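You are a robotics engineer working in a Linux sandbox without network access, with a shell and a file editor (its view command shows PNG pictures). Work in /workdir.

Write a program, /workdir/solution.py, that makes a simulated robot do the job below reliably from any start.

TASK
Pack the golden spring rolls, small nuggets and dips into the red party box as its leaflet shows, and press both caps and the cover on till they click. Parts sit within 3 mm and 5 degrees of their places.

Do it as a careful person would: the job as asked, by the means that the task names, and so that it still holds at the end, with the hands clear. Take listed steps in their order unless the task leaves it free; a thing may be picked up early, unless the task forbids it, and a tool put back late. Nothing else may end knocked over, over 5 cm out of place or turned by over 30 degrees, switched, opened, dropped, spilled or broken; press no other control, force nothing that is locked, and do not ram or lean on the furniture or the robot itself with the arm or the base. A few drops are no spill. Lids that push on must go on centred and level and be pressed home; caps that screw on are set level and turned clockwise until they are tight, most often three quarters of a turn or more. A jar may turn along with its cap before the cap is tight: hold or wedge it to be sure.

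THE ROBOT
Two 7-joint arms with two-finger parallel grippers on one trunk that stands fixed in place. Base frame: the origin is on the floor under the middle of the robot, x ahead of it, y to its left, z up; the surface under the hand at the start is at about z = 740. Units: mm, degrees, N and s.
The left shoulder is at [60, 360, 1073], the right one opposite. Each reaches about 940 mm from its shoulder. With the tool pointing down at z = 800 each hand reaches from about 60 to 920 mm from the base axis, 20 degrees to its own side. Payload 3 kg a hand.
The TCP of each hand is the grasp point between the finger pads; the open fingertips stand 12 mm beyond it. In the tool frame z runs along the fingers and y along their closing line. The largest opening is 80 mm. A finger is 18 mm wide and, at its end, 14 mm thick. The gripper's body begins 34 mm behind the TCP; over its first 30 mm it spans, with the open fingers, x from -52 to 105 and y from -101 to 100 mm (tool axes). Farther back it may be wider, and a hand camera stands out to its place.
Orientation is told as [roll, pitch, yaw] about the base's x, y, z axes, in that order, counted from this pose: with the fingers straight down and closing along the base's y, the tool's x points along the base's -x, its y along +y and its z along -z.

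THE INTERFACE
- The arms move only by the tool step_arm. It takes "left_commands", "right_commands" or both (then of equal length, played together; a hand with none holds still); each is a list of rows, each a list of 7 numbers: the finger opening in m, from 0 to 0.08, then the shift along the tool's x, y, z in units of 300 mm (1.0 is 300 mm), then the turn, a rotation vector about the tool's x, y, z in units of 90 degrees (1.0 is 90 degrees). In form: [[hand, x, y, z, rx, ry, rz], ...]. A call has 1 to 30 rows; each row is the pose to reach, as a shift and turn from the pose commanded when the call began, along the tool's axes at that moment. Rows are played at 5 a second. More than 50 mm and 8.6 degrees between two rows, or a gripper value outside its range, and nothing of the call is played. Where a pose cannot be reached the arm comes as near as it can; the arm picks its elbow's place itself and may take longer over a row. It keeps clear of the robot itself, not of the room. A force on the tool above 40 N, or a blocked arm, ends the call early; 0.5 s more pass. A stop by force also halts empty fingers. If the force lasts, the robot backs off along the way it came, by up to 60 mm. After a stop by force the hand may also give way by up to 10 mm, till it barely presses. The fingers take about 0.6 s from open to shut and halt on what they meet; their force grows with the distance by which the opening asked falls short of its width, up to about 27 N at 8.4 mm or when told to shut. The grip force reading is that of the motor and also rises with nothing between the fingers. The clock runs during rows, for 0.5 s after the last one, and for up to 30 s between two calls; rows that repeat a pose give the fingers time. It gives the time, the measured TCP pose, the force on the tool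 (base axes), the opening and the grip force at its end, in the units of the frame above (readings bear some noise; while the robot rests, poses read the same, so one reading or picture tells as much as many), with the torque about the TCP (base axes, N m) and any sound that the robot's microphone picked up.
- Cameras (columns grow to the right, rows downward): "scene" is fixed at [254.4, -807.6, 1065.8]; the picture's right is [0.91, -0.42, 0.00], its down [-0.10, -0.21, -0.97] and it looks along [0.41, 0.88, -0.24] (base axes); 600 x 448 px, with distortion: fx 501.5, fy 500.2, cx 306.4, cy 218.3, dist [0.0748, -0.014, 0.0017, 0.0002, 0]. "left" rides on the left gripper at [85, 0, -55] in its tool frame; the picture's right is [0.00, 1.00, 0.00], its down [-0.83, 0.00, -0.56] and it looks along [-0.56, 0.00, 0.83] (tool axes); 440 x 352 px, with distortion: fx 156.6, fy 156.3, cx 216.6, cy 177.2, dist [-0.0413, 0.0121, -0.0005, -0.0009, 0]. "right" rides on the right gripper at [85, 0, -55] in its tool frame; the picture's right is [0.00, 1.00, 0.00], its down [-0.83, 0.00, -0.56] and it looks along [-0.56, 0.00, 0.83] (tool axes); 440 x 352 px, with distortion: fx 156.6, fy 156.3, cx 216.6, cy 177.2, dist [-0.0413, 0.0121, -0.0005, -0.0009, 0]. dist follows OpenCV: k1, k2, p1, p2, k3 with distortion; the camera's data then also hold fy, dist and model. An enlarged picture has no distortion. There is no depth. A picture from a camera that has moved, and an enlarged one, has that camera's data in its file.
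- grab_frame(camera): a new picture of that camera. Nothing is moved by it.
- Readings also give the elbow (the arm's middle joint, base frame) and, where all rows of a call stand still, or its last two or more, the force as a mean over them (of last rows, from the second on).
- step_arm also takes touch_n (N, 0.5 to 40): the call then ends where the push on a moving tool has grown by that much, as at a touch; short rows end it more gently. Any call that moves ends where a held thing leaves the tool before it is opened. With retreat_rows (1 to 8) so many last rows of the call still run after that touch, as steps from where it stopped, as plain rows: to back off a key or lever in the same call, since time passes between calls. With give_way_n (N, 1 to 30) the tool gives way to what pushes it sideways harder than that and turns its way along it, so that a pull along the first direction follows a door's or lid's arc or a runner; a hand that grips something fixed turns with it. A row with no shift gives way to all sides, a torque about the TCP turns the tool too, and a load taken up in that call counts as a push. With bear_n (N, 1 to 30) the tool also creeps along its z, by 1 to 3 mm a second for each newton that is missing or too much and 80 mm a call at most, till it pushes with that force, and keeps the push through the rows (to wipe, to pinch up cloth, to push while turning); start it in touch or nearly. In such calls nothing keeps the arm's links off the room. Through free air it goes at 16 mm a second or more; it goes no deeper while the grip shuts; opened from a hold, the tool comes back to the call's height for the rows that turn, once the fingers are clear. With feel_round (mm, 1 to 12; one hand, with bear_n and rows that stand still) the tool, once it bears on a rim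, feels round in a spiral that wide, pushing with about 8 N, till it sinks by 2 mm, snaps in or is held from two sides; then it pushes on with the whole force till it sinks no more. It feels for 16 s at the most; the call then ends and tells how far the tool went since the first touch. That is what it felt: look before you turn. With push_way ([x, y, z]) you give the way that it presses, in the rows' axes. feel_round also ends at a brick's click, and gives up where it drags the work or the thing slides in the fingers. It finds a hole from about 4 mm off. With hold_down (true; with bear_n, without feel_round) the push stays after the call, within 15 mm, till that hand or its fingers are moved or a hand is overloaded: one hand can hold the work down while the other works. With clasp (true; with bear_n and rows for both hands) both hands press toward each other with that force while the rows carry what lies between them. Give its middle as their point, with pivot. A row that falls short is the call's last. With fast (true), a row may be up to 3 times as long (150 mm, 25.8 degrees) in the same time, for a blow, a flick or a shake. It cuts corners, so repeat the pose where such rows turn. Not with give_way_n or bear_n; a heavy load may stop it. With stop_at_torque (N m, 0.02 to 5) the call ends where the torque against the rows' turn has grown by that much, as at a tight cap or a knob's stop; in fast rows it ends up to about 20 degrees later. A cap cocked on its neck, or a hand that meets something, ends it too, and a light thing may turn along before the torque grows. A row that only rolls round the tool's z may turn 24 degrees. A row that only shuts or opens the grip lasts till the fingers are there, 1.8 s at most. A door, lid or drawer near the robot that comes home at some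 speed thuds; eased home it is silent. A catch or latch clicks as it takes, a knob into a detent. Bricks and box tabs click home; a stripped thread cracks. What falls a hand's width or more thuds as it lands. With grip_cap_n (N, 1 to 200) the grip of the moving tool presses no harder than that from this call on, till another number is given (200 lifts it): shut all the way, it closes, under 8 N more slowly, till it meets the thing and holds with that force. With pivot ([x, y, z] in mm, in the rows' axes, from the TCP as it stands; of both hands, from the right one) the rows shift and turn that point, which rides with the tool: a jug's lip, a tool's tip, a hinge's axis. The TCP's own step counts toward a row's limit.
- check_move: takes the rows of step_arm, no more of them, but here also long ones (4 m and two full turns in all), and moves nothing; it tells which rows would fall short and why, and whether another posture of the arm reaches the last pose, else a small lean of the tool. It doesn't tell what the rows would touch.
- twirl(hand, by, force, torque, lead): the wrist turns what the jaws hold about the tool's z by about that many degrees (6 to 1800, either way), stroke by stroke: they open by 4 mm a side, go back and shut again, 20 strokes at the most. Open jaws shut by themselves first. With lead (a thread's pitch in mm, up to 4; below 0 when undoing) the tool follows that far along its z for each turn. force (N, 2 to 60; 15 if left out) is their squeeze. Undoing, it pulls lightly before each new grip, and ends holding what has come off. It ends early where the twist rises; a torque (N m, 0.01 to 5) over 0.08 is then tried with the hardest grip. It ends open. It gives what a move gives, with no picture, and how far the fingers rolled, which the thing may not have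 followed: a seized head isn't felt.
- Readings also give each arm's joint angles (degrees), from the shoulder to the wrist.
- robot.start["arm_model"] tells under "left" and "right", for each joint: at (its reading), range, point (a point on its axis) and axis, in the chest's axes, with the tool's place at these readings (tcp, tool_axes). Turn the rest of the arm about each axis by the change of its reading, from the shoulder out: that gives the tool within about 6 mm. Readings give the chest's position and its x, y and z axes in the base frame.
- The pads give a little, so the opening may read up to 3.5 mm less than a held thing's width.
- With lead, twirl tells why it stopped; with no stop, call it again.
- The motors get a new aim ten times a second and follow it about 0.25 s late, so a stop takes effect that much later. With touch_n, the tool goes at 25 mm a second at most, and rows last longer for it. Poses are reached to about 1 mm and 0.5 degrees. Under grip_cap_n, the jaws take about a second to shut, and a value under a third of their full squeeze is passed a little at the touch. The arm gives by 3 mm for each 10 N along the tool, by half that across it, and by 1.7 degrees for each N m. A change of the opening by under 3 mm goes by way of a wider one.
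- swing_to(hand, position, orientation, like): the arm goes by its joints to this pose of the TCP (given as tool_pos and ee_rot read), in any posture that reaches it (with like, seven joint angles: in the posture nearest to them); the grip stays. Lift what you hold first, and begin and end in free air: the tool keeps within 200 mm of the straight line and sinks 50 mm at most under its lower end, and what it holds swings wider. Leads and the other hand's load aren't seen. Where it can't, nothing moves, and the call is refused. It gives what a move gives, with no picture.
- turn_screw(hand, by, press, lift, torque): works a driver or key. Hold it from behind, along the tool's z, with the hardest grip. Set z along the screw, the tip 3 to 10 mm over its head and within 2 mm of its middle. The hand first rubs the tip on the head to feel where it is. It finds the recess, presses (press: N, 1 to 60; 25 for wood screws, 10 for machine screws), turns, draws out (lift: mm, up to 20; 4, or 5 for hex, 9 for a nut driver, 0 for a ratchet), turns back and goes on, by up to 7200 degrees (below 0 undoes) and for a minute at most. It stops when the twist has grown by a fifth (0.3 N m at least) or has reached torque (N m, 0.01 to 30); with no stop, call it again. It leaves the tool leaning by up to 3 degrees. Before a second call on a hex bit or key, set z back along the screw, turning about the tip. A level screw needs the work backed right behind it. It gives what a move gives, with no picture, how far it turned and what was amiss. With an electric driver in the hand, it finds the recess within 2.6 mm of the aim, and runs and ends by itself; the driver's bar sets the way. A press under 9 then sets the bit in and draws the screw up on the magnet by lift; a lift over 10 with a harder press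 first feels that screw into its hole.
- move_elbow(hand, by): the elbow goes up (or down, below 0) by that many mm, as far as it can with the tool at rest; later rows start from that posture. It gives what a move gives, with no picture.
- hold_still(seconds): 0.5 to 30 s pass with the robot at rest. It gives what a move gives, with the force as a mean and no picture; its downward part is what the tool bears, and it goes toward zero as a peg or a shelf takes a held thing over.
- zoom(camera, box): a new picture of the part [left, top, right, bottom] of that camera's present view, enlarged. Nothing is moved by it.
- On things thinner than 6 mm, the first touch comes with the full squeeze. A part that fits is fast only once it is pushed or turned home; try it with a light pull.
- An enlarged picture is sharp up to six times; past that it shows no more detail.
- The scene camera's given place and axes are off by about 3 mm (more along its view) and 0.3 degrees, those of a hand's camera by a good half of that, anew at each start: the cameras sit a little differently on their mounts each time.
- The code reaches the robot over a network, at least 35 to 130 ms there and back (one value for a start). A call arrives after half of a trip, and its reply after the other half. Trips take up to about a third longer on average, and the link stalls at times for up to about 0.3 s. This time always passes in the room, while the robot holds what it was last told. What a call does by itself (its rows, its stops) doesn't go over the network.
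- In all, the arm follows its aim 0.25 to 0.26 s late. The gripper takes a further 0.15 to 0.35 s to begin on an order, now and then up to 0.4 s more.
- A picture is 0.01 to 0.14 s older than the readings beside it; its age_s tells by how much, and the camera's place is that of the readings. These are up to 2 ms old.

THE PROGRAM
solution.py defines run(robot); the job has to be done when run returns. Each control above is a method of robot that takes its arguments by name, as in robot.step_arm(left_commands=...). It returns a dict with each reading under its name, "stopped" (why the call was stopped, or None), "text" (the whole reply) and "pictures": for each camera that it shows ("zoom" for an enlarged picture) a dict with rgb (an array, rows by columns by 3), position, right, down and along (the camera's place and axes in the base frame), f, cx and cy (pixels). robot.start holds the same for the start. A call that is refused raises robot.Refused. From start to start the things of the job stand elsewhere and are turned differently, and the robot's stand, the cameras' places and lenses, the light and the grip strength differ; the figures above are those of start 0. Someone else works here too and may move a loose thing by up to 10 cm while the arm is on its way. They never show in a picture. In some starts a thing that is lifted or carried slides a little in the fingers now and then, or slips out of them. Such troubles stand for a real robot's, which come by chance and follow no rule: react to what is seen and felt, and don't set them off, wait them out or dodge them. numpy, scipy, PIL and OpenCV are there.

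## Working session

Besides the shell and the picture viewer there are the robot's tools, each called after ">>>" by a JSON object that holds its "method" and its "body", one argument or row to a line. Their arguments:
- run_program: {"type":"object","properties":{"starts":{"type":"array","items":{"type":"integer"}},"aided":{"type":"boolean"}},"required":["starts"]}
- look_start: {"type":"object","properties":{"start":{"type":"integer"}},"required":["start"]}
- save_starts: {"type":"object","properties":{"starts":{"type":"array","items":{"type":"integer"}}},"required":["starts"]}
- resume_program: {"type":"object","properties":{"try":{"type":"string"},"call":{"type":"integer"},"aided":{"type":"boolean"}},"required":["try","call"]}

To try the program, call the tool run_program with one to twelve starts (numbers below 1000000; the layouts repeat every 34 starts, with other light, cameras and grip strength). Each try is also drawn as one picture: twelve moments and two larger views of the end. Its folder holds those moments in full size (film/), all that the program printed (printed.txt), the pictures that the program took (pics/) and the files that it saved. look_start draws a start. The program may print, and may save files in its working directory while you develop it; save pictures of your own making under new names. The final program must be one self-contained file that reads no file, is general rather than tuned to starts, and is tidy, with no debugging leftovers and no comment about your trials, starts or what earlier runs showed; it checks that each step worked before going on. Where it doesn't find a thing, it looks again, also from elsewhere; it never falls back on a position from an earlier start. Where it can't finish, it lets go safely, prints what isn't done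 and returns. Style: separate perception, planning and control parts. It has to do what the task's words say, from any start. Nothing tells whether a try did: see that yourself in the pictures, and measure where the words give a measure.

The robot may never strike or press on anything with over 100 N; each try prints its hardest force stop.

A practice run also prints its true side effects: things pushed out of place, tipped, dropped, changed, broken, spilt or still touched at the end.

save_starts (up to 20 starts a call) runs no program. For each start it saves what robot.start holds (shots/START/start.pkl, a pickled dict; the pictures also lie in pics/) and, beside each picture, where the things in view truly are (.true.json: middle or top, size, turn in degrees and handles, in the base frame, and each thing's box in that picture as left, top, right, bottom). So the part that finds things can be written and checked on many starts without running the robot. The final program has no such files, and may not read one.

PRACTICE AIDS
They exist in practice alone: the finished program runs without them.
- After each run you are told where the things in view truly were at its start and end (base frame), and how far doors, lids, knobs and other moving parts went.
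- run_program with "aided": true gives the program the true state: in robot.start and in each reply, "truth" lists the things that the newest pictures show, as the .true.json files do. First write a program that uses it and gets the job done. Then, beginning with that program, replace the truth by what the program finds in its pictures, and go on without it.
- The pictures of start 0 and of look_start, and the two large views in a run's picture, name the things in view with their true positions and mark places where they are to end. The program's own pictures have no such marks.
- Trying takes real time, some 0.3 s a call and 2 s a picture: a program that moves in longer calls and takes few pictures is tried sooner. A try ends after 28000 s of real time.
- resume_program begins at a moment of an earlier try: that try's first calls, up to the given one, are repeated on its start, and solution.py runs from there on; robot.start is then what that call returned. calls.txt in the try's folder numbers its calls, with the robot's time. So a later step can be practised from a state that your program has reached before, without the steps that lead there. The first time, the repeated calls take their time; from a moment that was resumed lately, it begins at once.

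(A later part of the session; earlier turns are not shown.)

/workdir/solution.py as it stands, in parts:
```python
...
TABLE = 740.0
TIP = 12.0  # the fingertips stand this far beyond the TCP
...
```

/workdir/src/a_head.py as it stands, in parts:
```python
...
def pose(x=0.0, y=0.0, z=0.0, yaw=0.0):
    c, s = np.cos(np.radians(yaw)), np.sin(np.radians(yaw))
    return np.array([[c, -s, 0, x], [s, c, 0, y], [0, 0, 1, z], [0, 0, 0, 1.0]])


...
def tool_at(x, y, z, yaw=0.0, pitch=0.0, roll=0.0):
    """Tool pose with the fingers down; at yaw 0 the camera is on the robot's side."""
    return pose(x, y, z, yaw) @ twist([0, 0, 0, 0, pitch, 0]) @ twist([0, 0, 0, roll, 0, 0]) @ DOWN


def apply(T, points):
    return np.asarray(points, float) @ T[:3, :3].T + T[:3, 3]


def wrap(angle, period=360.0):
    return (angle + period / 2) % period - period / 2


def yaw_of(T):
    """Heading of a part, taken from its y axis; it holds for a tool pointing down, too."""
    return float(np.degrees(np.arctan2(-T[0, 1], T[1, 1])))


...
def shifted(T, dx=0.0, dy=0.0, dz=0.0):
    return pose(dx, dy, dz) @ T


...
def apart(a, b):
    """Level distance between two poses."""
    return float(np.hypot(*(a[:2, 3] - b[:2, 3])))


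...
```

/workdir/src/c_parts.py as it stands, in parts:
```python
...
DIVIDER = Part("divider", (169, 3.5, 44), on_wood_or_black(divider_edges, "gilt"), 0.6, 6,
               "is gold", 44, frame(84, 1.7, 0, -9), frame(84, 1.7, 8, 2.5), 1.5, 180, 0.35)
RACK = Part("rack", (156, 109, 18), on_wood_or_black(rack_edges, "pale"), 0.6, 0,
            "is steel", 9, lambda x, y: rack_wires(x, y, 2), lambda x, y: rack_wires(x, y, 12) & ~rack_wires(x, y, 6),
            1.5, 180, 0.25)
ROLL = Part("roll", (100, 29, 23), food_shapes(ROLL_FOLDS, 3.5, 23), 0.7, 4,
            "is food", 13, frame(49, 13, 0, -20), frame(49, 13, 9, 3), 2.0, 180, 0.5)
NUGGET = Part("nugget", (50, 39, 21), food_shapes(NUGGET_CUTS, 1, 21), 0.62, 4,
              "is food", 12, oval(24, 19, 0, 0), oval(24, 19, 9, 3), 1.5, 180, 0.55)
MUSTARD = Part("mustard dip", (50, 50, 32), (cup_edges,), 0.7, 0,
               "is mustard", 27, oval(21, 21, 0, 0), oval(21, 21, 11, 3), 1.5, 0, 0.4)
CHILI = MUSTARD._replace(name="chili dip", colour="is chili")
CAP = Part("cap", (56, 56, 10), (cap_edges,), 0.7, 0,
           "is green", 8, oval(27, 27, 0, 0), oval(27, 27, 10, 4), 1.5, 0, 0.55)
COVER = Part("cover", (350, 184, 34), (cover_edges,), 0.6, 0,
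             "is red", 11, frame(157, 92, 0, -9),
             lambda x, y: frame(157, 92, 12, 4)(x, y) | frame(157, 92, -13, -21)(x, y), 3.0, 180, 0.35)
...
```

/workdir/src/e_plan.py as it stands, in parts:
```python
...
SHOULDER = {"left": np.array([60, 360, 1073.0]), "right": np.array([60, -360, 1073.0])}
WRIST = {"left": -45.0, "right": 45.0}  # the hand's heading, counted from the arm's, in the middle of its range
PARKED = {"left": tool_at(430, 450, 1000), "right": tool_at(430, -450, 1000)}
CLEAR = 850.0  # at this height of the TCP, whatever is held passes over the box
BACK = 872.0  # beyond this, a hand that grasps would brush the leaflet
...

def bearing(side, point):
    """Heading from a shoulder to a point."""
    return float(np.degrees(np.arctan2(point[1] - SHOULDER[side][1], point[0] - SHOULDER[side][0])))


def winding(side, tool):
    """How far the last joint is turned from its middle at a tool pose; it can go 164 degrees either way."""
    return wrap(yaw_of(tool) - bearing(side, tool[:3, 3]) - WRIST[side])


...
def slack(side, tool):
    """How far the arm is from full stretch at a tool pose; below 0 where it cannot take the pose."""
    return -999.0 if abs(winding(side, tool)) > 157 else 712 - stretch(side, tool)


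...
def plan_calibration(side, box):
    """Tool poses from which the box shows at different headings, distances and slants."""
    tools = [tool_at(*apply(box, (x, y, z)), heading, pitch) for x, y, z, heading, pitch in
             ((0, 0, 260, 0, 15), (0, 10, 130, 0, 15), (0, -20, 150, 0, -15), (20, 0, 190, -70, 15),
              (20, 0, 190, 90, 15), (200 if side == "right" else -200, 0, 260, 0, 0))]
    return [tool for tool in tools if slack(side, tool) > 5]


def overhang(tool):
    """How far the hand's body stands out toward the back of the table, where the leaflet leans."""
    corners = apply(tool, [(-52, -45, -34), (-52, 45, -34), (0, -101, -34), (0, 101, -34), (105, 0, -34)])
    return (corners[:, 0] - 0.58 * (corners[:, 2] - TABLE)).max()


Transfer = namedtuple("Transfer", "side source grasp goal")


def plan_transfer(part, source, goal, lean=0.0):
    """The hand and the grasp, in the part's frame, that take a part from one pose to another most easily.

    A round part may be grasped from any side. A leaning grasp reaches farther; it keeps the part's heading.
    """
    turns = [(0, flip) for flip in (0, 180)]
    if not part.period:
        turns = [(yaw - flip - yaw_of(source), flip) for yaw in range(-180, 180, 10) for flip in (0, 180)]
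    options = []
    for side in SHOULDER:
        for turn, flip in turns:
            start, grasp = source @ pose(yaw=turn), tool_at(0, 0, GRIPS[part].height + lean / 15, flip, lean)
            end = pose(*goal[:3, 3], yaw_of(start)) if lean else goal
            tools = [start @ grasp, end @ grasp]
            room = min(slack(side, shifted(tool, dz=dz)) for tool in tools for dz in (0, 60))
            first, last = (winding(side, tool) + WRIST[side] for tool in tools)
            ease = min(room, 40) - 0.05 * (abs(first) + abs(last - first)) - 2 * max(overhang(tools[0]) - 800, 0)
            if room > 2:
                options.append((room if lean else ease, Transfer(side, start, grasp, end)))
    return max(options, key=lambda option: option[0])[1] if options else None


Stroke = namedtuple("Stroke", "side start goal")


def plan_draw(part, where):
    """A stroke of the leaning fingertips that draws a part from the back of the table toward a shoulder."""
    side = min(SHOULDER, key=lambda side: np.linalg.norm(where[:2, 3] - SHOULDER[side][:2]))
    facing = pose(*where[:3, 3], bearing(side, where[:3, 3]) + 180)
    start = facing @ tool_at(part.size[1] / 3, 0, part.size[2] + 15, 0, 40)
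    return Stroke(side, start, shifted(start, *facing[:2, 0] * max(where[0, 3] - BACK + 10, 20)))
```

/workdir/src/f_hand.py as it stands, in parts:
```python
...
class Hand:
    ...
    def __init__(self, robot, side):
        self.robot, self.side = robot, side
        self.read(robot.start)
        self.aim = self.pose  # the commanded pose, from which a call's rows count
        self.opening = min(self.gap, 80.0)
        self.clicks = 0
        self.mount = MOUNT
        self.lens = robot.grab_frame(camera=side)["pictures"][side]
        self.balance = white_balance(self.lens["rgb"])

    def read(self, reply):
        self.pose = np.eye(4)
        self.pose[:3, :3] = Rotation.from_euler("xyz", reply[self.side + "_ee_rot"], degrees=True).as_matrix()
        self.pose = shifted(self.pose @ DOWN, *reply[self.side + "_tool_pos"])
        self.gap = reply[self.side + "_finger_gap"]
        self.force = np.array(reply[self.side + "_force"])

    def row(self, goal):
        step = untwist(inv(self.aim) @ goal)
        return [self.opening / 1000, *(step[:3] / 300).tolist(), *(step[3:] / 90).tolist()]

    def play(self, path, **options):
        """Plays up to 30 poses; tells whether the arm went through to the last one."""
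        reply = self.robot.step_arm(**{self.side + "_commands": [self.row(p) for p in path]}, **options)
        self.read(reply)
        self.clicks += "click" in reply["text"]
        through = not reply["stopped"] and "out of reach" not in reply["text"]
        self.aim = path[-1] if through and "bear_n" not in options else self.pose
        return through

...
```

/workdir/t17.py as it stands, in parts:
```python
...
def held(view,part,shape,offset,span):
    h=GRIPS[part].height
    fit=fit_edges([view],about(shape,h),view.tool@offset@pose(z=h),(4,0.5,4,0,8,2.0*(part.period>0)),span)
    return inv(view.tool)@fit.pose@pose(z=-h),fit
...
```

```bash
cd /workdir && cat src/g_scout.py src/h_pack.py src/dev.py
```

```text
# =====================================================================================
# Control: looking for things
# =====================================================================================

Piece = namedtuple("Piece", "part pose shape view")
LEVELS = np.array([0.0, 4.0, 6.0]) + TABLE  # the table; the tray and the box's floor; the dividers' stand


class Unfinished(Exception):
    """A step that could not be done."""


class Scout:
    """Moves the hands' cameras to find and measure things, and keeps track of the box."""

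    def __init__(self, robot):
        self.hands = {side: Hand(robot, side) for side in SHOULDER}
        self.hand = self.hands["right"]
        self.overview, self.sightings, self.surveys = [], {}, 0
        self.box = None
        self.packed = []

    def use(self, side):
        """Gives the table to one hand and parks the other."""
        for other in self.hands.values():
            if other.side != side and apart(other.pose, PARKED[other.side]) > 20:
                other.travel(PARKED[other.side])
        self.hand = self.hands[side]
        return self.hand

    def face(self, point, distance, heading=0.0):
        """Brings a camera over a point; tells whether one could be brought there."""
        plan = plan_look(point, distance, self.hand.side, heading)
        return plan is not None and self.use(plan[0]).travel(plan[1], opening=80)

    def survey(self):
        """Takes pictures of the whole worktop, each time from other places."""
        DEV['tag'] = 'survey'  # DEV
        dx, dy = ((0, 0), (35, -60), (-35, 60))[self.surveys % 3]
        stations = [(530, -250), (780, -250), (780, 100), (530, 100), (530, 440), (780, 440)]
        self.overview, self.sightings = [], {}
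        self.surveys += 1
        for x, y in stations:
            point = np.array([x + dx, y + dy, TABLE + 10])
            self.hand = self.hands["right" if y < 0 else "left"]
            if self.face(point, 290):
                self.overview.append(self.hand.look_over(point, 200))

    def find_box(self):
        for _ in range(3):
            for sighting in search(self.overview, BOX, TABLE, *WORKTOP, 2):
                self.face(sighting.pose[:3, 3], 300)
                DEV['tag'] = 'box'  # DEV
                view = self.hand.look()
                fit, _ = measure([view], BOX, sighting.pose, span=(12, 12, 0, 0, 0, 4), tolerance=2.0)
                log('box', sighting.score, p4(fit.pose), fit.support)  # DEV
                if fit.support > 0.6:
                    self.box = fit.pose @ pose(yaw=180 * (ring_end(view, fit.pose) < 0))
                    return
            self.survey()
        raise Unfinished("the box was not found")

    def calibrate(self, side):
        """Finds how a hand's camera is mounted, from pictures of the box."""
        for _ in range(3):
            hand, views = self.use(side), []
            DEV['tag'] = 'cal'  # DEV
            for tool in plan_calibration(side, self.box):
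                if hand.travel(tool, opening=80):
                    views.append(hand.look())
            mount, fit = calibrate(views, self.box)
            log('mount', side, len(views), untwist(inv(MOUNT) @ mount), p4(fit.pose), fit.support)  # DEV
            if fit.support > 0.7:
                hand.mount, self.box = mount, at_height(fit.pose, TABLE)
                return
            self.survey()
            self.find_box()
        raise Unfinished("the %s camera could not be calibrated" % side)

    def see_box(self):
        """Measures the box from where the hand is; tells whether it showed well enough."""
        view = self.hand.look()
        for span in (None, (14, 14, 0, 0, 0, 5)):
            fit, _ = measure([view], BOX, self.box, (3, 3, 0, 0, 0, 1.5) if span is None else (20, 20, 0, 0, 0, 8), span)
            log('  box', view.name, p4(inv(self.box) @ fit.pose), '%.2f' % fit.support, fit.spread[[0, 1, 5]] * 10)  # DEV
            if fit.support > 0.55 and fit.spread[:2].max() < 0.3:
                self.box = fit.pose
                return True
        return False

    def follow_box(self):
        """Finds the box again from high above, with whatever the hand holds."""
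        for heading in (0, 40, -40):
            self.hand.travel(sight(self.box[:3, 3], heading, 330, 8, 10))
            view = self.hand.look()
            for sighting in search([view], BOX, TABLE, self.box[:2, 3], np.array([130, 130])):
                turn = 180 * (abs(wrap(yaw_of(sighting.pose) - yaw_of(self.box))) > 90)
                fit, _ = measure([view], BOX, sighting.pose @ pose(yaw=turn), span=(8, 8, 0, 0, 0, 3))
                log('  follow box', view.name, p4(fit.pose), fit.support)  # DEV
                if fit.support > 0.55:
                    self.box = fit.pose
                    return
        raise Unfinished("the box was lost from sight")

    def is_packed(self, part, where):
        return any(place.part is part and apart(self.box @ place.pose, where) < 12 for place in self.packed)

    def look_closely(self, part, guess, span=25.0):
        """The part that lies near a guessed pose, or None."""
        middle = guess[:3, 3] + (0, 0, part.face)
        if not self.face(middle, 150 + part.size[0] / 3):
            return None
        DEV['tag'] = 'close ' + part.name  # DEV
        view = self.hand.look_over(middle, part.size[0] / 2 + span)
        for sighting in search([view], part, guess[2, 3], guess[:2, 3], np.array([span, span]), 2):
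            fit, shape = measure([view], part, sighting.pose)
            log('  close', part.name, view.name, '%.2f' % sighting.score, p4(fit.pose), '%.2f' % fit.support, part.shapes.index(shape), versus(part, fit.pose))  # DEV
            if fit.support > part.proof and not self.is_packed(part, fit.pose):
                return Piece(part, fit.pose, shape, view)
        return None

    def find(self, part):
        """A part of this kind that is not packed yet."""
        for _ in range(3):
            if part not in self.sightings:
                self.sightings[part] = search(self.overview, part, TABLE + part.rest, *WORKTOP, 8)
                log('sightings', part.name, [(round(s.score, 2), *p4(s.pose)[[0, 1]].tolist()) for s in self.sightings[part]])  # DEV
            while self.sightings[part]:
                guess = self.sightings[part].pop(0).pose
                piece = None if self.is_packed(part, guess) else self.look_closely(part, guess)
                if piece:
                    return piece
            self.survey()
        raise Unfinished("no %s was found" % part.name)


# =====================================================================================
# Control: packing
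# =====================================================================================

Hold = namedtuple("Hold", "hand piece offset")  # offset: the part's pose in the tool's frame
RIM = TABLE + 52


class Packer:
    def __init__(self, robot):
        self.scout = Scout(robot)
        self.vacant = []  # where parts have been taken from

    def aim_grasp(self, piece, plan):
        """Looks again from over the grasp; gives the part's pose, or None if it is no longer there."""
        hand, part = self.scout.use(plan.side), piece.part
        tool = plan.source @ plan.grasp
        hand.travel(tool @ pose(z=-60 - part.size[0] / 6), opening=80)
        DEV['tag'] = 'over ' + part.name  # DEV
        views = [hand.look_over(piece.pose[:3, 3] + (0, 0, part.face), part.size[0] / 2 + 15), piece.view]
        fit, _ = measure(views, part, piece.pose, (3, 3, 3, 0, 0, 3), None, [piece.shape])
        level = LEVELS[abs(LEVELS - fit.pose[2, 3]).argmin()]
        log('  over z', '%.1f' % fit.pose[2, 3], '%.2f' % fit.spread[2])  # DEV
        fit, _ = measure(views, part, at_height(fit.pose, level), (3, 3, 0, 0, 0, 3), None, [piece.shape])
        alone, _ = measure(views[:1], part, fit.pose, (3, 3, 0, 0, 0, 3), None, [piece.shape])
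        log('  over', views[0].name, p4(fit.pose), '%.2f' % fit.support, versus(part, fit.pose), 'alone %.2f' % alone.support, p4(inv(fit.pose) @ alone.pose))  # DEV
        if alone.support < 0.75 * part.proof or apart(alone.pose, fit.pose) > 2.5:
            return None
        return fit.pose if part.period else pose(*fit.pose[:3, 3], yaw_of(plan.source))

    def pick(self, piece, plan):
        """Takes a part up; gives the hold, or None."""
        part, grip = piece.part, GRIPS[piece.part]
        source = self.aim_grasp(piece, plan)
        if source is None:
            return None
        hand, tool = self.scout.hand, source @ plan.grasp
        hand.move(shifted(tool, dz=22), opening=grip.opening, rest=2)
        hand.settle(shifted(tool, dz=22))
        if hand.move(tool, step=3.5, touch_n=3):
            log('  at grasp', untwist(inv(tool) @ hand.pose), hand.force)  # DEV
            snap(hand, 'open', part, source)  # DEV
            hand.fingers(0, grip_cap_n=grip.force)
            log('  gap', hand.gap, hand.force)  # DEV
            snap(hand, 'shut', part, source)  # DEV
            if abs(hand.gap - grip.width) < 3 and hand.move(shifted(tool, dz=25), step=8, rest=0):
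                if part is not DIVIDER:
                    self.vacant.append(source)
                return Hold(hand, piece._replace(pose=source), inv(plan.grasp))
            hand.fingers(grip.opening)
        log('  pick failed', untwist(inv(tool) @ hand.pose), hand.force)  # DEV
        hand.move(at_height(hand.aim, CLEAR))
        return None

    def holds(self, hold):
        return abs(hold.hand.gap - GRIPS[hold.piece.part].width) < 3

    def lower(self, hold, seat, drop, entry):
        """Brings the held part down on a seat, or to `drop` over it; gives how far short it ended."""
        hand = hold.hand
        tool = shifted(seat, dz=drop) @ inv(hold.offset)
        above = shifted(tool, dz=entry - seat[2, 3] - drop)
        hand.move(above, rest=2)
        hand.settle(above)
        if hand.move(tool if drop else shifted(tool, dz=-4), step=3, touch_n=3) and drop:
            hand.settle(tool)
        log('  down', untwist(inv(tool) @ hand.pose), hand.force)  # DEV
        return hand.pose[2, 3] - tool[2, 3]

    def let_go(self, hold):
        hand = hold.hand
        hand.fingers(GRIPS[hold.piece.part].let_go)
        log('  let go', hand.gap, hand.force)  # DEV
        hand.move(shifted(hand.aim, dz=24), step=8, rest=0)
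        hand.move(at_height(hand.aim, CLEAR), rest=0)

    def put(self, hold, place):
        scout, hand, part = self.scout, hold.hand, place.part
        def seat():
            return scout.box @ pose(y=place.aside) @ place.pose
        for _ in range(3):
            hand.travel(at_height(seat() @ inv(hold.offset), CLEAR + 10))
            if not self.holds(hold):
                log('  LOST')  # DEV
                return False
            DEV['tag'] = 'hover ' + part.name  # DEV
            before = scout.box
            if not scout.see_box():
                scout.follow_box()
            if apart(before, scout.box) < 10:
                break
        snap(hand, 'held', part, hand.pose @ hold.offset)  # DEV
        short = self.lower(hold, seat(), GRIPS[part].drop, RIM + 5)
        if part in (CAP, COVER): snap(hand, 'down', part, hand.pose @ hold.offset)  # DEV
        if part in (CAP, COVER):  # DEV
            probe(hand, 18)  # DEV
        self.let_go(hold)
        return True

    def bring_near(self, piece):
        """Sets a part that is too far for an upright grasp down where another one has been."""
        scout, part = self.scout, piece.part
        centre = np.mean(self.vacant, 0)
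        spot = min(self.vacant, key=lambda spot: apart(spot, centre))
        for _ in range(3):
            plan = plan_transfer(part, piece.pose, spot, 30)
            if plan and piece.pose[0, 3] < BACK:
                break
            stroke = plan_draw(part, piece.pose)
            log('  draw', stroke.side, p4(stroke.start), p4(stroke.goal), slack(stroke.side, stroke.start))  # DEV
            self.drag(stroke, 0)
            piece = scout.look_closely(part, shifted(piece.pose, *(stroke.goal - stroke.start)[:2, 3] / 2), 45)
            if piece is None:
                return None
        log('  bring near', plan.side, p4(plan.source), p4(plan.goal), tilt_of(plan.grasp))  # DEV
        hold = self.pick(piece, plan)
        if hold:
            self.vacant.pop()
            hold.hand.travel(at_height(plan.goal @ plan.grasp, CLEAR))
            self.lower(hold, plan.goal, 0, plan.goal[2, 3] + 12)
            self.let_go(hold)
            return scout.look_closely(part, plan.goal)

    def inspect(self, place, shape):
        """The part at a place, in the box's frame, or None."""
        scout, part = self.scout, place.part
        middle = apply(scout.box @ place.pose, (0, 0, part.face))
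        scout.face(middle, 200)
        DEV['tag'] = 'check ' + part.name  # DEV
        if not scout.see_box():
            scout.follow_box()
        view = scout.hand.look_over(middle, part.size[0] / 2 + 20)
        fit, _ = measure([view], part, scout.box @ place.pose, span=(8, 8, 0, 0, 0, 6), shapes=[shape])
        log('  CHECK', view.name, p4(inv(scout.box @ place.pose) @ fit.pose), '%.2f' % fit.support, versus(part, scout.box @ place.pose, True))  # DEV
        return inv(scout.box) @ fit.pose if fit.support > 0.75 * part.proof else None

    def drag(self, stroke, opening):
        """Sets the fingertips on a part and slides it along under them."""
        hand, above = self.scout.use(stroke.side), shifted(stroke.start, dz=15)
        hand.travel(above, opening=opening)
        hand.settle(above)
        if not hand.move(shifted(stroke.start, dz=-5), step=2, touch_n=2):
            log('  drag touch', untwist(inv(stroke.start) @ hand.pose), hand.force)  # DEV
            bear = dict(bear_n=4, push_way=(-hand.aim[2, :3]).tolist())
            hand.move(rest=5, **bear)
            hand.move(at_height(stroke.goal, hand.aim[2, 3]), step=max(apart(stroke.start, stroke.goal) / 20, 1), rest=3, **bear)
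            log('  drag end', untwist(inv(stroke.goal) @ hand.pose), hand.force)  # DEV
        hand.move(at_height(hand.aim, CLEAR), rest=0)

    def pack(self, place):
        scout, part = self.scout, place.part
        for _ in range(4):
            piece = scout.find(part)
            plan = plan_transfer(part, piece.pose, scout.box @ place.pose)
            if plan is None:
                piece = self.bring_near(piece)
                plan = piece and plan_transfer(part, piece.pose, scout.box @ place.pose)
            log('plan', plan and (plan.side, p4(plan.source @ plan.grasp), p4(plan.goal @ plan.grasp)))  # DEV
            hold = plan and self.pick(piece, plan)
            if hold and self.put(hold, place):
                lies = self.inspect(place, piece.shape)
                if part in (MUSTARD, CHILI): DEV[part.name] = lies  # DEV
                if part in (CAP, COVER):  # DEV
                    dev_press(self, place)  # DEV
                for _ in range(3):
                    if part in (ROLL, NUGGET) and lies is not None and (apart(lies, place.pose) > 1.8 or abs(yaw_of(inv(place.pose) @ lies)) > 3):
                        touch = tool_at(0, 0, part.size[2] + TIP, 90)
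                        self.drag(Stroke(scout.hand.side, scout.box @ lies @ touch, scout.box @ place.pose @ touch), 0)
                        lies = self.inspect(place, piece.shape)
                scout.packed.append(place)
                return
            scout.sightings.pop(part, None)
        raise Unfinished("the %s could not be placed" % part.name)


def run(robot):
    robot = Spy(robot)  # DEV
    packer = Packer(robot)
    scout = packer.scout
    try:
        scout.survey()
        scout.find_box()
        for side in ("right", "left"):
            scout.calibrate(side)
        for place in dev_places(LEAFLET):
            log('==', place.part.name, p4(place.pose))  # DEV
            if place.part is CAP: place = place._replace(pose=pose(*DEV['mustard dip' if place.pose[1, 3] > 0 else 'chili dip'][:2, 3], 28, yaw_of(place.pose)))  # DEV
            packer.pack(place)
    except Unfinished as trouble:
        print("Not finished:", trouble)


# ---- development harness
import pickle as _pk, time as _time
np.set_printoptions(precision=1, suppress=True, linewidth=200)
DEV = dict(n=0, tag='', truth=[], t=0, call=0)
_logf = open('log.txt', 'w')
def log(*a):
    print('[%d %.0f]' % (DEV['call'], DEV['t']), *a, file=_logf); _logf.flush()
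class Spy:
    def __init__(s, r): s._r = r; s.start = r.start; s.Refused = r.Refused; DEV['truth'] = r.start.get('truth', [])
    def __getattr__(s, n):
        f = getattr(s._r, n)
        def g(**k):
            r = f(**k); DEV['call'] += 1
            DEV['t'] = r.get('t', DEV['t'])
            if r.get('pictures'): DEV['truth'] = r.get('truth', []); DEV['pic'] = list(r['pictures'].values())[0]
            if n != 'check_move':
                odd = [l for l in r['text'].split('\n') if not l.startswith(('left_', 'right_', 'chest', 't: ', 'left joints', 'right joints', 'stops so far', 'taken', 'truth')) and ' times; it has' not in l]
                odd = [o.replace('the force on the tool changed by as much as was asked; the commanded pose', 'TOUCH')[:40 if 'as much as was asked' in o else 220] for o in odd]
                if odd: log('   !', odd)
            return r
        return g
_look = Hand.look
def _look2(self, *a, **k):
    v = _look(self, *a, **k); DEV['n'] += 1; v.name = 'v%03d' % DEV['n']
    pic = {k: x for k, x in DEV['pic'].items() if k != 'rgb'}
    _pk.dump(dict(pic=pic, tool=v.tool, mount=self.mount, gap=v.gap, side=self.side, tag=DEV['tag'], truth=DEV['truth'], call=DEV['call'], balance=self.balance, extra=DEV.pop('extra', None)), open(v.name + '.pkl', 'wb'))
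    cv2.imwrite(v.name + '.png', DEV['pic']['rgb'][:, :, ::-1])
    return v
Hand.look = _look2
def tpose(t): return pose(*t['centre'], t['yaw'])
def truths(name): return [t for t in DEV['truth'] if name in t['name']]
def p4(T): return np.r_[T[:3, 3], yaw_of(T)].round(1)
_NAME = {'roll': 'spring', 'mustard dip': 'mustard', 'chili dip': 'chili'}
def versus(part, T, full=False):
    c = [t for t in truths(_NAME.get(part.name, part.name)) if 'stand' not in t['name']]
    if not c: return 'T?'
    t = min(c, key=lambda t: np.linalg.norm(np.array(t['centre']) - T[:3, 3]))
    e = p4(inv(T) @ shifted(tpose(t), dz=-t['size'][2] / 2) @ pose(yaw=90 * (part in (DIVIDER, RACK)))); e[3] = wrap(e[3], 180) * (part.period > 0)
    return 'T%s t%d' % (e, t['tilt'])
def snap(hand, tag, part, T):
    DEV['tag'] = tag + ' ' + part.name; DEV['extra'] = T
    v = hand.look_over(hand.pose[:3, 3] + (0, 0, -5), part.size[0] / 2 + 12); log('  snap', tag, v.name, versus(part, T), hand.gap)
def probe(hand, top):
    for _ in range(14):
        hand.move(shifted(hand.aim, dz=-1.0 if abs(hand.force[2]) < 10 else -1.5), rest=2); log('    probe', hand.pose[:3, 3], hand.force, hand.gap)
        if abs(hand.force[2]) > top: break
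    hand.move(shifted(hand.pose, dz=0.5))
def dev_press(p, place):
    h = p.scout.hand; tool = p.scout.box @ place.pose @ tool_at(0, 0, place.part.size[2] + 12)
    tool = tool_at(*tool[:3, 3])
    h.travel(shifted(tool, dz=20), opening=0, grip_cap_n=200); h.move(shifted(tool, dz=-6), step=2, touch_n=3); log('  press touch', h.pose[:3, 3])
    probe(h, 30); h.move(at_height(h.aim, CLEAR)); p.inspect(place, place.part.shapes[0])
def dev_places(places): return places[:1] + places[-5:]
```

View /workdir/start0/pics/000_scene.png

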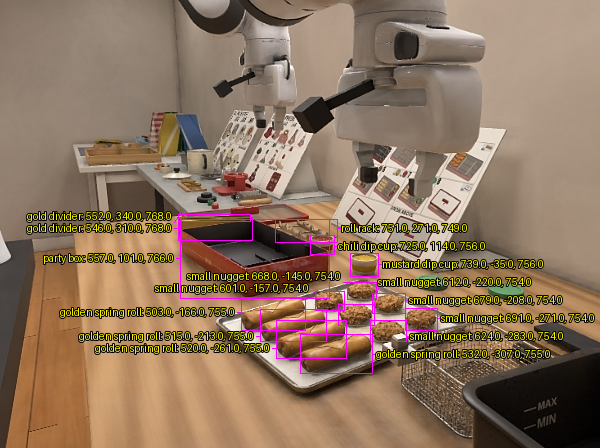

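```bash
cd /workdir && ls; ls runs; ls runs/012*; cat lib.py | head -80
```

```text
__pycache__
ba.py
base.py
ik.py
leaf.py
lib.py
mk.sh
mont.py
mounts.pkl
pics
runs
shots
solution.py
src
start0
t10.py
t11.py
t12.py
t13.py
t14.py
t15.py
t16.py
t17.py
t18.py
t19.py
t2.py
t3.py
t4.py
t5.py
t6.py
t7.py
t8.py
t9.py
t_cal.py
tools.py
viz
002_start1
003_start0
004_start0
005_start0
006_start0
007_start0
007_start1
007_start2
008_start0
009_start0
010_start35
010_start36
010_start38
010_start41
010_start45
010_start48
010_start49
010_start51
011_start35
011_start36
011_start41
011_start48
012_start35
012_start48
runs/012_start35:
calls.txt
film
film.png
log.txt
pics
printed.txt
solution.py
v001.pkl
v001.png
v002.pkl
v002.png
v003.pkl
v003.png
v004.pkl
v004.png
v005.pkl
v005.png
v006.pkl
v006.png
v007.pkl
v007.png
v008.pkl
v008.png
v009.pkl
v009.png
v010.pkl
v010.png
v011.pkl
v011.png
v012.pkl
v012.png
v013.pkl
v013.png
v014.pkl
v014.png
v015.pkl
v015.png
v016.pkl
v016.png
v017.pkl
v017.png
v018.pkl
v018.png
v019.pkl
v019.png
v020.pkl
v020.png
v021.pkl
v021.png
v022.pkl
v022.png
v023.pkl
v023.png
v024.pkl
v024.png
v025.pkl
v025.png
v026.pkl
v026.png
v027.pkl
v027.png
v028.pkl
v028.png
v029.pkl
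v029.png
v030.pkl
v030.png
v031.pkl
v031.png
v032.pkl
v032.png
v033.pkl
v033.png
v034.pkl
v034.png
v035.pkl
v035.png
v036.pkl
v036.png
v037.pkl
v037.png
v038.pkl
v038.png
v039.pkl
v039.png
v040.pkl
v040.png
v041.pkl
v041.png
v042.pkl
v042.png
v043.pkl
v043.png
v044.pkl
v044.png
v045.pkl
v045.png
v046.pkl
v046.png
v047.pkl
v047.png
v048.pkl
v048.png
v049.pkl
v049.png
v050.pkl
v050.png
v051.pkl
v051.png
v052.pkl
v052.png
v053.pkl
v053.png
v054.pkl
v054.png
v055.pkl
v055.png
v056.pkl
v056.png
v057.pkl
v057.png
v058.pkl
v058.png
v059.pkl
v059.png
v060.pkl
v060.png
v061.pkl
v061.png
v062.pkl
v062.png
v063.pkl
v063.png
v064.pkl
v064.png
v065.pkl
v065.png
v066.pkl
v066.png
v067.pkl
v067.png
v068.pkl
v068.png
v069.pkl
v069.png
v070.pkl
v070.png
v071.pkl
v071.png
v072.pkl
v072.png
v073.pkl
v073.png
v074.pkl
v074.png
v075.pkl
v075.png
v076.pkl
v076.png
v077.pkl
v077.png
v078.pkl
v078.png
v079.pkl
v079.png
v080.pkl
v080.png
v081.pkl
v081.png
v082.pkl
v082.png
v083.pkl
v083.png
v084.pkl
v084.png
v085.pkl
v085.png
v086.pkl
v086.png
v087.pkl
v087.png
v088.pkl
v088.png
v089.pkl
v089.png
v090.pkl
v090.png
v091.pkl
v091.png
v092.pkl
v092.png
v093.pkl
v093.png
v094.pkl
v094.png
v095.pkl
v095.png
v096.pkl
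v096.png
v097.pkl
v097.png
v098.pkl
v098.png
v099.pkl
v099.png

runs/012_start48:
calls.txt
film
film.png
log.txt
pics
printed.txt
solution.py
v001.pkl
v001.png
v002.pkl
v002.png
v003.pkl
v003.png
v004.pkl
v004.png
v005.pkl
v005.png
v006.pkl
v006.png
v007.pkl
v007.png
v008.pkl
v008.png
v009.pkl
v009.png
v010.pkl
v010.png
v011.pkl
v011.png
v012.pkl
v012.png
v013.pkl
v013.png
v014.pkl
v014.png
v015.pkl
v015.png
v016.pkl
v016.png
v017.pkl
v017.png
v018.pkl
v018.png
v019.pkl
v019.png
v020.pkl
v020.png
v021.pkl
v021.png
v022.pkl
v022.png
v023.pkl
v023.png
v024.pkl
v024.png
v025.pkl
v025.png
v026.pkl
v026.png
v027.pkl
v027.png
v028.pkl
v028.png
v029.pkl
v029.png
v030.pkl
v030.png
v031.pkl
v031.png
v032.pkl
v032.png
v033.pkl
v033.png
v034.pkl
v034.png
v035.pkl
v035.png
v036.pkl
v036.png
v037.pkl
v037.png
v038.pkl
v038.png
v039.pkl
v039.png
v040.pkl
v040.png
v041.pkl
v041.png
v042.pkl
v042.png
v043.pkl
v043.png
v044.pkl
v044.png
v045.pkl
v045.png
v046.pkl
v046.png
v047.pkl
v047.png
v048.pkl
v048.png
v049.pkl
v049.png
v050.pkl
v050.png
v051.pkl
v051.png
v052.pkl
v052.png
v053.pkl
v053.png
v054.pkl
v054.png
v055.pkl
v055.png
v056.pkl
v056.png
v057.pkl
v057.png
v058.pkl
v058.png
v059.pkl
v059.png
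v060.pkl
v060.png
v061.pkl
v061.png
v062.pkl
v062.png
v063.pkl
v063.png
v064.pkl
v064.png
v065.pkl
v065.png
v066.pkl
v066.png
v067.pkl
v067.png
v068.pkl
v068.png
v069.pkl
v069.png
v070.pkl
v070.png
v071.pkl
v071.png
v072.pkl
v072.png
v073.pkl
v073.png
v074.pkl
v074.png
v075.pkl
v075.png
v076.pkl
v076.png
v077.pkl
v077.png
v078.pkl
v078.png
v079.pkl
v079.png
v080.pkl
v080.png
v081.pkl
v081.png
v082.pkl
v082.png
v083.pkl
v083.png
v084.pkl
v084.png
v085.pkl
v085.png
v086.pkl
v086.png
v087.pkl
v087.png
v088.pkl
v088.png
v089.pkl
v089.png
import pickle, glob, sys, os, json
for f in sorted(glob.glob('/workdir/src/[a-e]_*.py')): exec(compile(open(f).read(), f, 'exec'))
np.set_printoptions(precision=2, suppress=True, linewidth=200)
def lv(name, mount=None):
    d = pickle.load(open(name + '.pkl', 'rb')); pic = dict(d['pic']); pic['rgb'] = cv2.imread(name + '.png')[:, :, ::-1]
    v = View(pic, d['tool'], d['mount'] if mount is None else mount, d['gap'], d['balance'] if 'balance' in d else bal(os.path.dirname(name), d['side'])); v.d = d; v.name = name; v.raw = pic['rgb'].copy(); return v
_B = {}
def bal(run, side):
    if (run, side) not in _B:
        for f in sorted(glob.glob(run + '/v*.pkl')):
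            if pickle.load(open(f, 'rb'))['side'] == side: _B[run, side] = white_balance(cv2.imread(f[:-4] + '.png')[:, :, ::-1]); break
    return _B[run, side]
def wr(f, im): cv2.imwrite(f, np.ascontiguousarray(np.clip(im, 0, 255).astype(np.uint8)[:, :, ::-1]))
def ortho(v, T, ur, vr, s):
    us = np.arange(ur[0], ur[1], 1 / s); vs = np.arange(vr[1], vr[0], -1 / s)
    U, V = np.meshgrid(us, vs); P = apply(T, np.stack([U, V, 0 * U], -1))
    uv = v.project(P).astype(np.float32)
    return cv2.remap(v.raw, uv[..., 0], uv[..., 1], cv2.INTER_CUBIC)
def gridded(im, ur, vr, s, step=10):
    import tools; return tools.grid(np.clip(im, 0, 255).astype(np.uint8), ur, vr, s, step)
def tpose(t): return pose(*t['centre'], t['yaw'])
def p4(T): return np.r_[T[:3, 3], yaw_of(T)].round(1)
def tile(ims, cols):
    h = max(i.shape[0] for i in ims); w = max(i.shape[1] for i in ims); rows = (len(ims) + cols - 1) // cols
    M = np.zeros((rows * h, cols * w, 3), np.uint8)
    for k, i in enumerate(ims): M[(k // cols) * h:(k // cols) * h + i.shape[0], (k % cols) * w:(k % cols) * w + i.shape[1]] = np.clip(i, 0, 255)
    return M
def views(run, tag=None, side=None, mounts=None):
    out = []
    for f in sorted(glob.glob('/workdir/runs/%s/v*.pkl' % run)):
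        d = pickle.load(open(f, 'rb'))
        if (tag is None or d['tag'] == tag or (tag.endswith('*') and d['tag'].startswith(tag[:-1]))) and side in (None, d['side']): out.append(lv(f[:-4], mounts[d['side']] if mounts else None))
    return out
R10 = ['010_start%d' % s for s in (35, 36, 38, 41, 45, 48, 49, 51)]
def near_truth(v, name, p=None):
    c = [t for t in v.d['truth'] if name in t['name']]
    if p is None:
        ray = v.camera[:3, :3] @ np.r_[(np.array(v.rgb.shape[1::-1]) / 2 - v.centre) / v.f, 1]; p = v.eye + ray * (755 - v.eye[2]) / ray[2]
    return min(c, key=lambda t: np.hypot(*(np.array(t['centre']) - p)[:2])) if c else None
MM = pickle.load(open('/workdir/mounts.pkl', 'rb'))
def overlay(v, shape, T, s=2, col=(0, 255, 255)):
    im = cv2.resize(v.raw, None, fx=s, fy=s, interpolation=cv2.INTER_CUBIC)
    for e in shape(apply(inv(T), v.eye)):
        for u in edge_in(v, e, T)[1]: cv2.circle(im, tuple(np.rint((u + .5) * s - .5).astype(int).tolist()), 1, col, -1)
    return im
```

```bash
cd /workdir && grep -h "heard" runs/01[12]_*/log.txt | cut -c1-200 | sed 's/^\[[0-9 ]*\]//' | sort | uniq -c | sort -rn | head; echo; sed -n '/== cover/,$p' runs/012_start35/log.txt | grep -v probe | cut -c1-170; echo; cat t19.py; ls shots | tr '\n' ' '
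```

```text
      2     ! ['heard: snap', 'stopped in row 13 (right hand): TOUCH no']
      2     ! ['heard: snap', 'stopped in row 12 (right hand): TOUCH no']
      1     ! ['heard: snap']
      1     ! ['heard: snap', 'stopped in row 6 (left hand): TOUCH now ']

[354 539] == cover [ 0.  0. 42.  0.]
[354 539] sightings cover [(np.float64(0.92), 783.0, 468.0), (np.float64(0.43), 609.0, 120.0)]
[357 549]   close cover v088 0.76 [781.5 467.5 740.    2.3] 0.80 0 T?
[357 549] plan ('left', array([781.5, 467.5, 769. ,   2.3]), array([611.1, 129.6, 811. , -88.6]))
[359 552]   over z 738.6 0.06
[359 552]   over v089 [781.5 467.5 740.    2.3] 0.78 T? alone 0.71 [ 0.  -0.1  0.  -0. ]
[362 558]   at grasp [ 1.  -0.2  0.2 -0.  -0.1 -0.1] [-0.3  0.8  0.5]
[363 558]   snap open v090 T? 30.0
[364 560]   gap 13.8 [ 0.  -0.6 -0.5]
[365 560]   snap shut v091 T? 13.8
[368 565]   box v092 [-0.4 -1.   0.  -0.2] 0.58 [29.9  0.8  0.6]
[368 565]   box v092 [11.1 -1.2  0.  -0.1] 0.59 [7.1 0.8 0.6]
[370 570]   follow box v093 [610.8 128.7 740.  -88.7] 0.8286713286713286
[371 570]   snap held v094 T? 13.8
[377 580]    ! ['heard: snap', 'stopped in row 6 (left hand): TOUCH now ']
[377 580]   down [ 0.4 -0.9 -2.5  0.   0.   0.1] [-0.3  1.2 -5.3]
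[378 580]   snap down v095 T? 13.8
[393 598]   let go 29.5 [0.3 0.2 1.2]
[397 605]   box v096 [ 3.4  1.2  0.  -0.1] 0.66 [0.8 0.7 0.4]
[398 605]   CHECK v097 [0.1 0.4 0.  0.2] 0.99 T?
[400 612]    ! ['stopped in row 13 (left hand): TOUCH now']
[400 612]   press touch [612.7 124.1 829.5]
[417 632]   box v098 [ 0.7  1.8  0.  -0. ] 0.70 [0.8 0.7 0.4]
[418 632]   CHECK v099 [0.1 0.4 0.  0.2] 1.00 T?

from lib import *
RR=['011_start35','011_start36','011_start41','011_start48','012_start35','012_start48']
def near(lim):
    def f(eye):
        E=box_edges(None); d0=min(np.linalg.norm(e.points-eye,axis=1).min() for e in E)
        return [Edge(e.points[k],e.along[k],e.high[k],e.channel) for e in E for k in [np.linalg.norm(e.points-eye,axis=1)<d0+lim]]
    return f
for r in RR:
    for v in views(r,'hover*'):
        t=[t for t in v.d['truth'] if 'box' in t['name']][0]; T=at_height(tpose(t),740)
        out=[]
        for sh in (box_edges,near(120),near(80)):
            f=fit_edges([v],sh,T,(3,3,0,0,0,1.5)); out.append('%s %.2f %s'%(p4(inv(T)@f.pose)[[0,1,3]],f.support,(f.spread[[0,1,5]]*10).round(1)))
        if float(out[0].split(']')[1].split()[0])<0.72: print(r[-9:],v.name[-3:],v.d['tag'][6:12],' | '.join(out))
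for r in RR[:4]:
    for v in views(r,'close divider')+views(r,'check divider')[1::2]:
        t=near_truth(v,'gold divider'); T=shifted(tpose(t),dz=-22)@pose(yaw=90); f,sh=measure([v],DIVIDER,T,span=None); print(v.d['tag'][:5],'%.2f'%f.support,DIVIDER.shapes.index(sh),end='; ')
0 1 10 11 12 13 14 15 16 17 18 19 2 3 4 5 6 7 8 9 
```

```bash
cd /workdir && cp -r src src_v1 && python3 - <<'EOF'
import re
p='src/e_plan.py'; s=open(p).read()
a=s.index('CLEAR = 850.0'); b=s.index('def bearing')
s=s[:a]+'''RIM = TABLE + 52
CLEAR = 860.0  # at this height of the TCP, whatever is held passes over the box
BACK = 872.0  # beyond this, a hand that grasps would brush the leaflet
WORKTOP = (np.array([660.0, 100.0]), np.array([290.0, 520.0]))  # middle and half size of the area that is searched

# height: of the TCP over the part's underside. opening: on the way in. force: the squeeze. width: the gap when held.
# drop: how far over its seat the part is let go, where the fingers have no room beside it. let_go: the opening then.
# stance: the opening at which the fingertips stand on the part to slide it, if it can be slid in the box.
Grip = namedtuple("Grip", "height opening force width drop let_go stance")
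GRIPS = {
    DIVIDER: Grip(41, 14, 20, 3.5, 0, 14, None),
    RACK: Grip(19, 66, 15, 55.9, 0, 59.5, 38),
    ROLL: Grip(20, 34, 8, 27.7, 15.5, 31.5, 0),
    NUGGET: Grip(19.5, 50, 8, 37.6, 37, 46, 0),
    MUSTARD: Grip(36, 62, 8, 49.7, 7, 53.2, 40),
    CHILI: Grip(36, 62, 8, 49.7, 7, 53.2, 40),
    CAP: Grip(16, 68, 15, 55.8, 0, 59.2, 0),
    COVER: Grip(29, 30, 25, 13.7, 0, 30, None),
}
LIDS = (CAP, COVER)
TAPS = [(0, 0)] + [tap for d in (1.8, 3.6) for tap in ((d, 0), (-d, 0), (0, d), (0, -d))]  # tried where a part catches

# The leaflet's steps, in the box's frame: x runs toward the end with the cup rings, z counts from the table.
# A round part's turn only sets the way that the fingers come in. aside: how far along y from its place a part
# is let go, to slide home by itself.
Place = namedtuple("Place", "part x y z yaw aside", defaults=[0.0])
LEAFLET = (
    [Place(DIVIDER, x, 0, 4, 90) for x in (82, -32)]
    + [Place(RACK, -91.9, 0, 4, 90)]
    + [Place(ROLL, -91.9, y, 11.5, 0, aside) for y, aside in ((57, -2.2), (19, 0), (-57, 2.2), (-19, 0))]
    + [Place(NUGGET, x, y, 4, 90) for y in (56.7, 0, -56.7) for x in (-2.6, 52.6)]
    + [Place(MUSTARD, 116.9, 42.5, 4, 146), Place(CHILI, 116.9, -42.5, 4, 214)]
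    + [Place(CAP, 116.9, 42.5, 30, 146), Place(CAP, 116.9, -42.5, 30, 214)]
    + [Place(COVER, 0, 0, 44.4, 0)]
)


def seat_of(place, box):
    return box @ pose(place.x, place.y, place.z, place.yaw)


def misfit(offset):
    """How far a part is off its place, as a share of the 3 mm and 5 degrees that are allowed."""
    return max(np.hypot(*offset[:2, 3]) / 3, abs(yaw_of(offset)) / 5)


'''+s[b:]

s=s.replace('''    tools = [tool_at(*apply(box, (x, y, z)), heading, pitch) for x, y, z, heading, pitch in
             ((0, 0, 260, 0, 15), (0, 10, 130, 0, 15), (0, -20, 150, 0, -15), (20, 0, 190, -70, 15),
              (20, 0, 190, 90, 15), (200 if side == "right" else -200, 0, 260, 0, 0))]
''','''    way = 1 if side == "right" else -1
    tools = [tool_at(*apply(box, (x, y, z)), heading, pitch) for x, y, z, heading, pitch in
             ((0, 0, 260, 0, 15), (0, 10, 130, 0, 15), (0, -20, 150, 0, -15), (20, 0, 190, -70 * way, 15),
              (20, 0, 190, 90 * way, 15), (200 * way, 0, 260, 0, 0))]
''')

a=s.index('Transfer = namedtuple')
s=s[:a]+'''Transfer = namedtuple("Transfer", "side source grasp goal")


def plan_transfer(part, source, goal, lean=0.0, failed=()):
    """The hand and the grasp, in the part's frame, that take a part from one pose to another most easily.

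    A round part may be grasped from any side; the tool poses of failed grasps are avoided. A leaning grasp
    reaches farther; it keeps the part's heading.
    """
    turns = [(0, flip) for flip in (0, 180)]
    if not part.period:
        turns = [(yaw - flip - yaw_of(source), flip) for yaw in range(-180, 180, 10) for flip in (0, 180)]
    options = []
    for side in SHOULDER:
        for turn, flip in turns:
            start, grasp = source @ pose(yaw=turn), tool_at(0, 0, GRIPS[part].height + lean / 15, flip, lean)
            end = pose(*goal[:3, 3], yaw_of(start)) if lean else goal
            tools = [start @ grasp, end @ grasp]
            room = min(slack(side, shifted(tool, dz=dz)) for tool in tools for dz in (0, 60))
            first, last = (winding(side, tool) + WRIST[side] for tool in tools)
            ease = min(room, 40) - 0.05 * (abs(first) + abs(last - first)) - 2 * max(overhang(tools[0]) - 800, 0)
            tried = sum(apart(tool, tools[0]) < 10 and abs(wrap(yaw_of(tool) - yaw_of(tools[0]), 180)) < 25
                        for tool in failed)
            if room > 2:
                options.append(((room if lean else ease) - 50 * tried, Transfer(side, start, grasp, end)))
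    return max(options, key=lambda option: option[0])[1] if options else None


def plan_fetch(part, source, goal, failed):
    """A transfer with a leaning grasp, for a part that lies too far off for an upright one."""
    leans = (10, 15, 20, 25, 30) if source[0, 3] < BACK - 22 else (30,) if source[0, 3] < BACK else ()
    return next(filter(None, (plan_transfer(part, source, goal, lean, failed) for lean in leans)), None)


Stroke = namedtuple("Stroke", "side start goal opening")


def plan_draw(part, where):
    """A stroke of the leaning fingertips that draws a part from the back of the table toward a shoulder."""
    side = min(SHOULDER, key=lambda side: np.linalg.norm(where[:2, 3] - SHOULDER[side][:2]))
    facing = pose(*where[:3, 3], bearing(side, where[:3, 3]) + 180)
    start = facing @ tool_at(part.size[1] / 3, 0, part.size[2] + 15, 0, 40)
    return Stroke(side, start, shifted(start, *facing[:2, 0] * max(where[0, 3] - BACK + 10, 20)), 0)


def plan_nudge(part, start, goal):
    """A stroke of the upright fingertips that slides a part from one pose to another."""
    stance = GRIPS[part].stance
    touches = [tool_at(0, 0, part.size[2] + TIP, flip + (0 if stance else 90)) for flip in (0, 180)]
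    strokes = [Stroke(side, start @ touch, goal @ touch, stance) for side in SHOULDER for touch in touches]
    return max(strokes, key=lambda s: min(slack(s.side, s.start), 40) - 0.05 * abs(winding(s.side, s.start)))
'''
open(p,'w').write(s)

p='src/f_hand.py'; s=open(p).read()
s=s.replace('''        self.lens = robot.grab_frame(camera=side)["pictures"][side]
''','''        self.lens = robot.grab_frame(camera=side)["pictures"][side]
''')
s=s.replace('''    def row(self, goal):''','''    def listen(self, reply):
        self.clicks += any(line.startswith("heard") and "snap" in line for line in reply["text"].splitlines())
        return reply

    def row(self, goal):''')
s=s.replace('''        self.read(reply)
        self.clicks += "click" in reply["text"]
''','''        self.read(self.listen(reply))
''')
open(p,'w').write(s)
EOF
grep -n "heard" runs/012_start35/calls.txt | head -3; cat src/f_hand.py | sed -n 1,45p; grep -h "out of reach" runs/01[012]_*/log.txt | cut -c1-260 | head -8
```

```text
# =====================================================================================
# Control: one arm
# =====================================================================================


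class Hand:
    """One arm with its gripper and camera."""

    def __init__(self, robot, side):
        self.robot, self.side = robot, side
        self.read(robot.start)
        self.aim = self.pose  # the commanded pose, from which a call's rows count
        self.opening = min(self.gap, 80.0)
        self.clicks = 0
        self.mount = MOUNT
        self.lens = robot.grab_frame(camera=side)["pictures"][side]
        self.balance = white_balance(self.lens["rgb"])

    def read(self, reply):
        self.pose = np.eye(4)
        self.pose[:3, :3] = Rotation.from_euler("xyz", reply[self.side + "_ee_rot"], degrees=True).as_matrix()
        self.pose = shifted(self.pose @ DOWN, *reply[self.side + "_tool_pos"])
        self.gap = reply[self.side + "_finger_gap"]
        self.force = np.array(reply[self.side + "_force"])

    def listen(self, reply):
        self.clicks += any(line.startswith("heard") and "snap" in line for line in reply["text"].splitlines())
        return reply

    def row(self, goal):
        step = untwist(inv(self.aim) @ goal)
        return [self.opening / 1000, *(step[:3] / 300).tolist(), *(step[3:] / 90).tolist()]

    def play(self, path, **options):
        """Plays up to 30 poses; tells whether the arm went through to the last one."""
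        reply = self.robot.step_arm(**{self.side + "_commands": [self.row(p) for p in path]}, **options)
        self.read(self.listen(reply))
        through = not reply["stopped"] and "out of reach" not in reply["text"]
        self.aim = path[-1] if through and "bear_n" not in options else self.pose
        return through

    def move(self, *goals, step=40.0, opening=None, rest=1, **options):
        """Goes through the goals in straight lines, at most `step` mm a row."""
[404 658]    ! ['right hand out of reach, approached as far as the arm can: row 13 (row 13: the arm is stretched; short by 3.0 mm and 7.0 degrees)']
[445 694]    ! ['left hand out of reach, approached as far as the arm can: row 19 (row 19: joint 7 at its end (1 is at the shoulder); short by 10.0 mm and 2.0 degrees)']
[447 696]    ! ['left hand out of reach, approached as far as the arm can: row 1 (row 1: joint 7 at its end (1 is at the shoulder); short by 36.0 mm and 5.0 degrees)']
[448 697]    ! ['left hand out of reach, approached as far as the arm can: row 1 (row 1: joint 7 at its end (1 is at the shoulder); short by 30.0 mm and 4.0 degrees)']
[449 698]    ! ['left hand out of reach, approached as far as the arm can: row 1 (row 1: joint 7 at its end (1 is at the shoulder); short by 30.0 mm and 4.0 degrees)']
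[450 699]    ! ['left hand out of reach, approached as far as the arm can: row 1 (row 1: joint 7 at its end (1 is at the shoulder); short by 29.0 mm and 4.0 degrees)']
[451 700]    ! ['left hand out of reach, approached as far as the arm can: row 1 (row 1: joint 7 at its end (1 is at the shoulder); short by 30.0 mm and 4.0 degrees)']
[452 700]    ! ['left hand out of reach, approached as far as the arm can: row 2 (row 2: joint 7 at its end (1 is at the shoulder); short by 5.0 mm and 1.0 degrees)']
```

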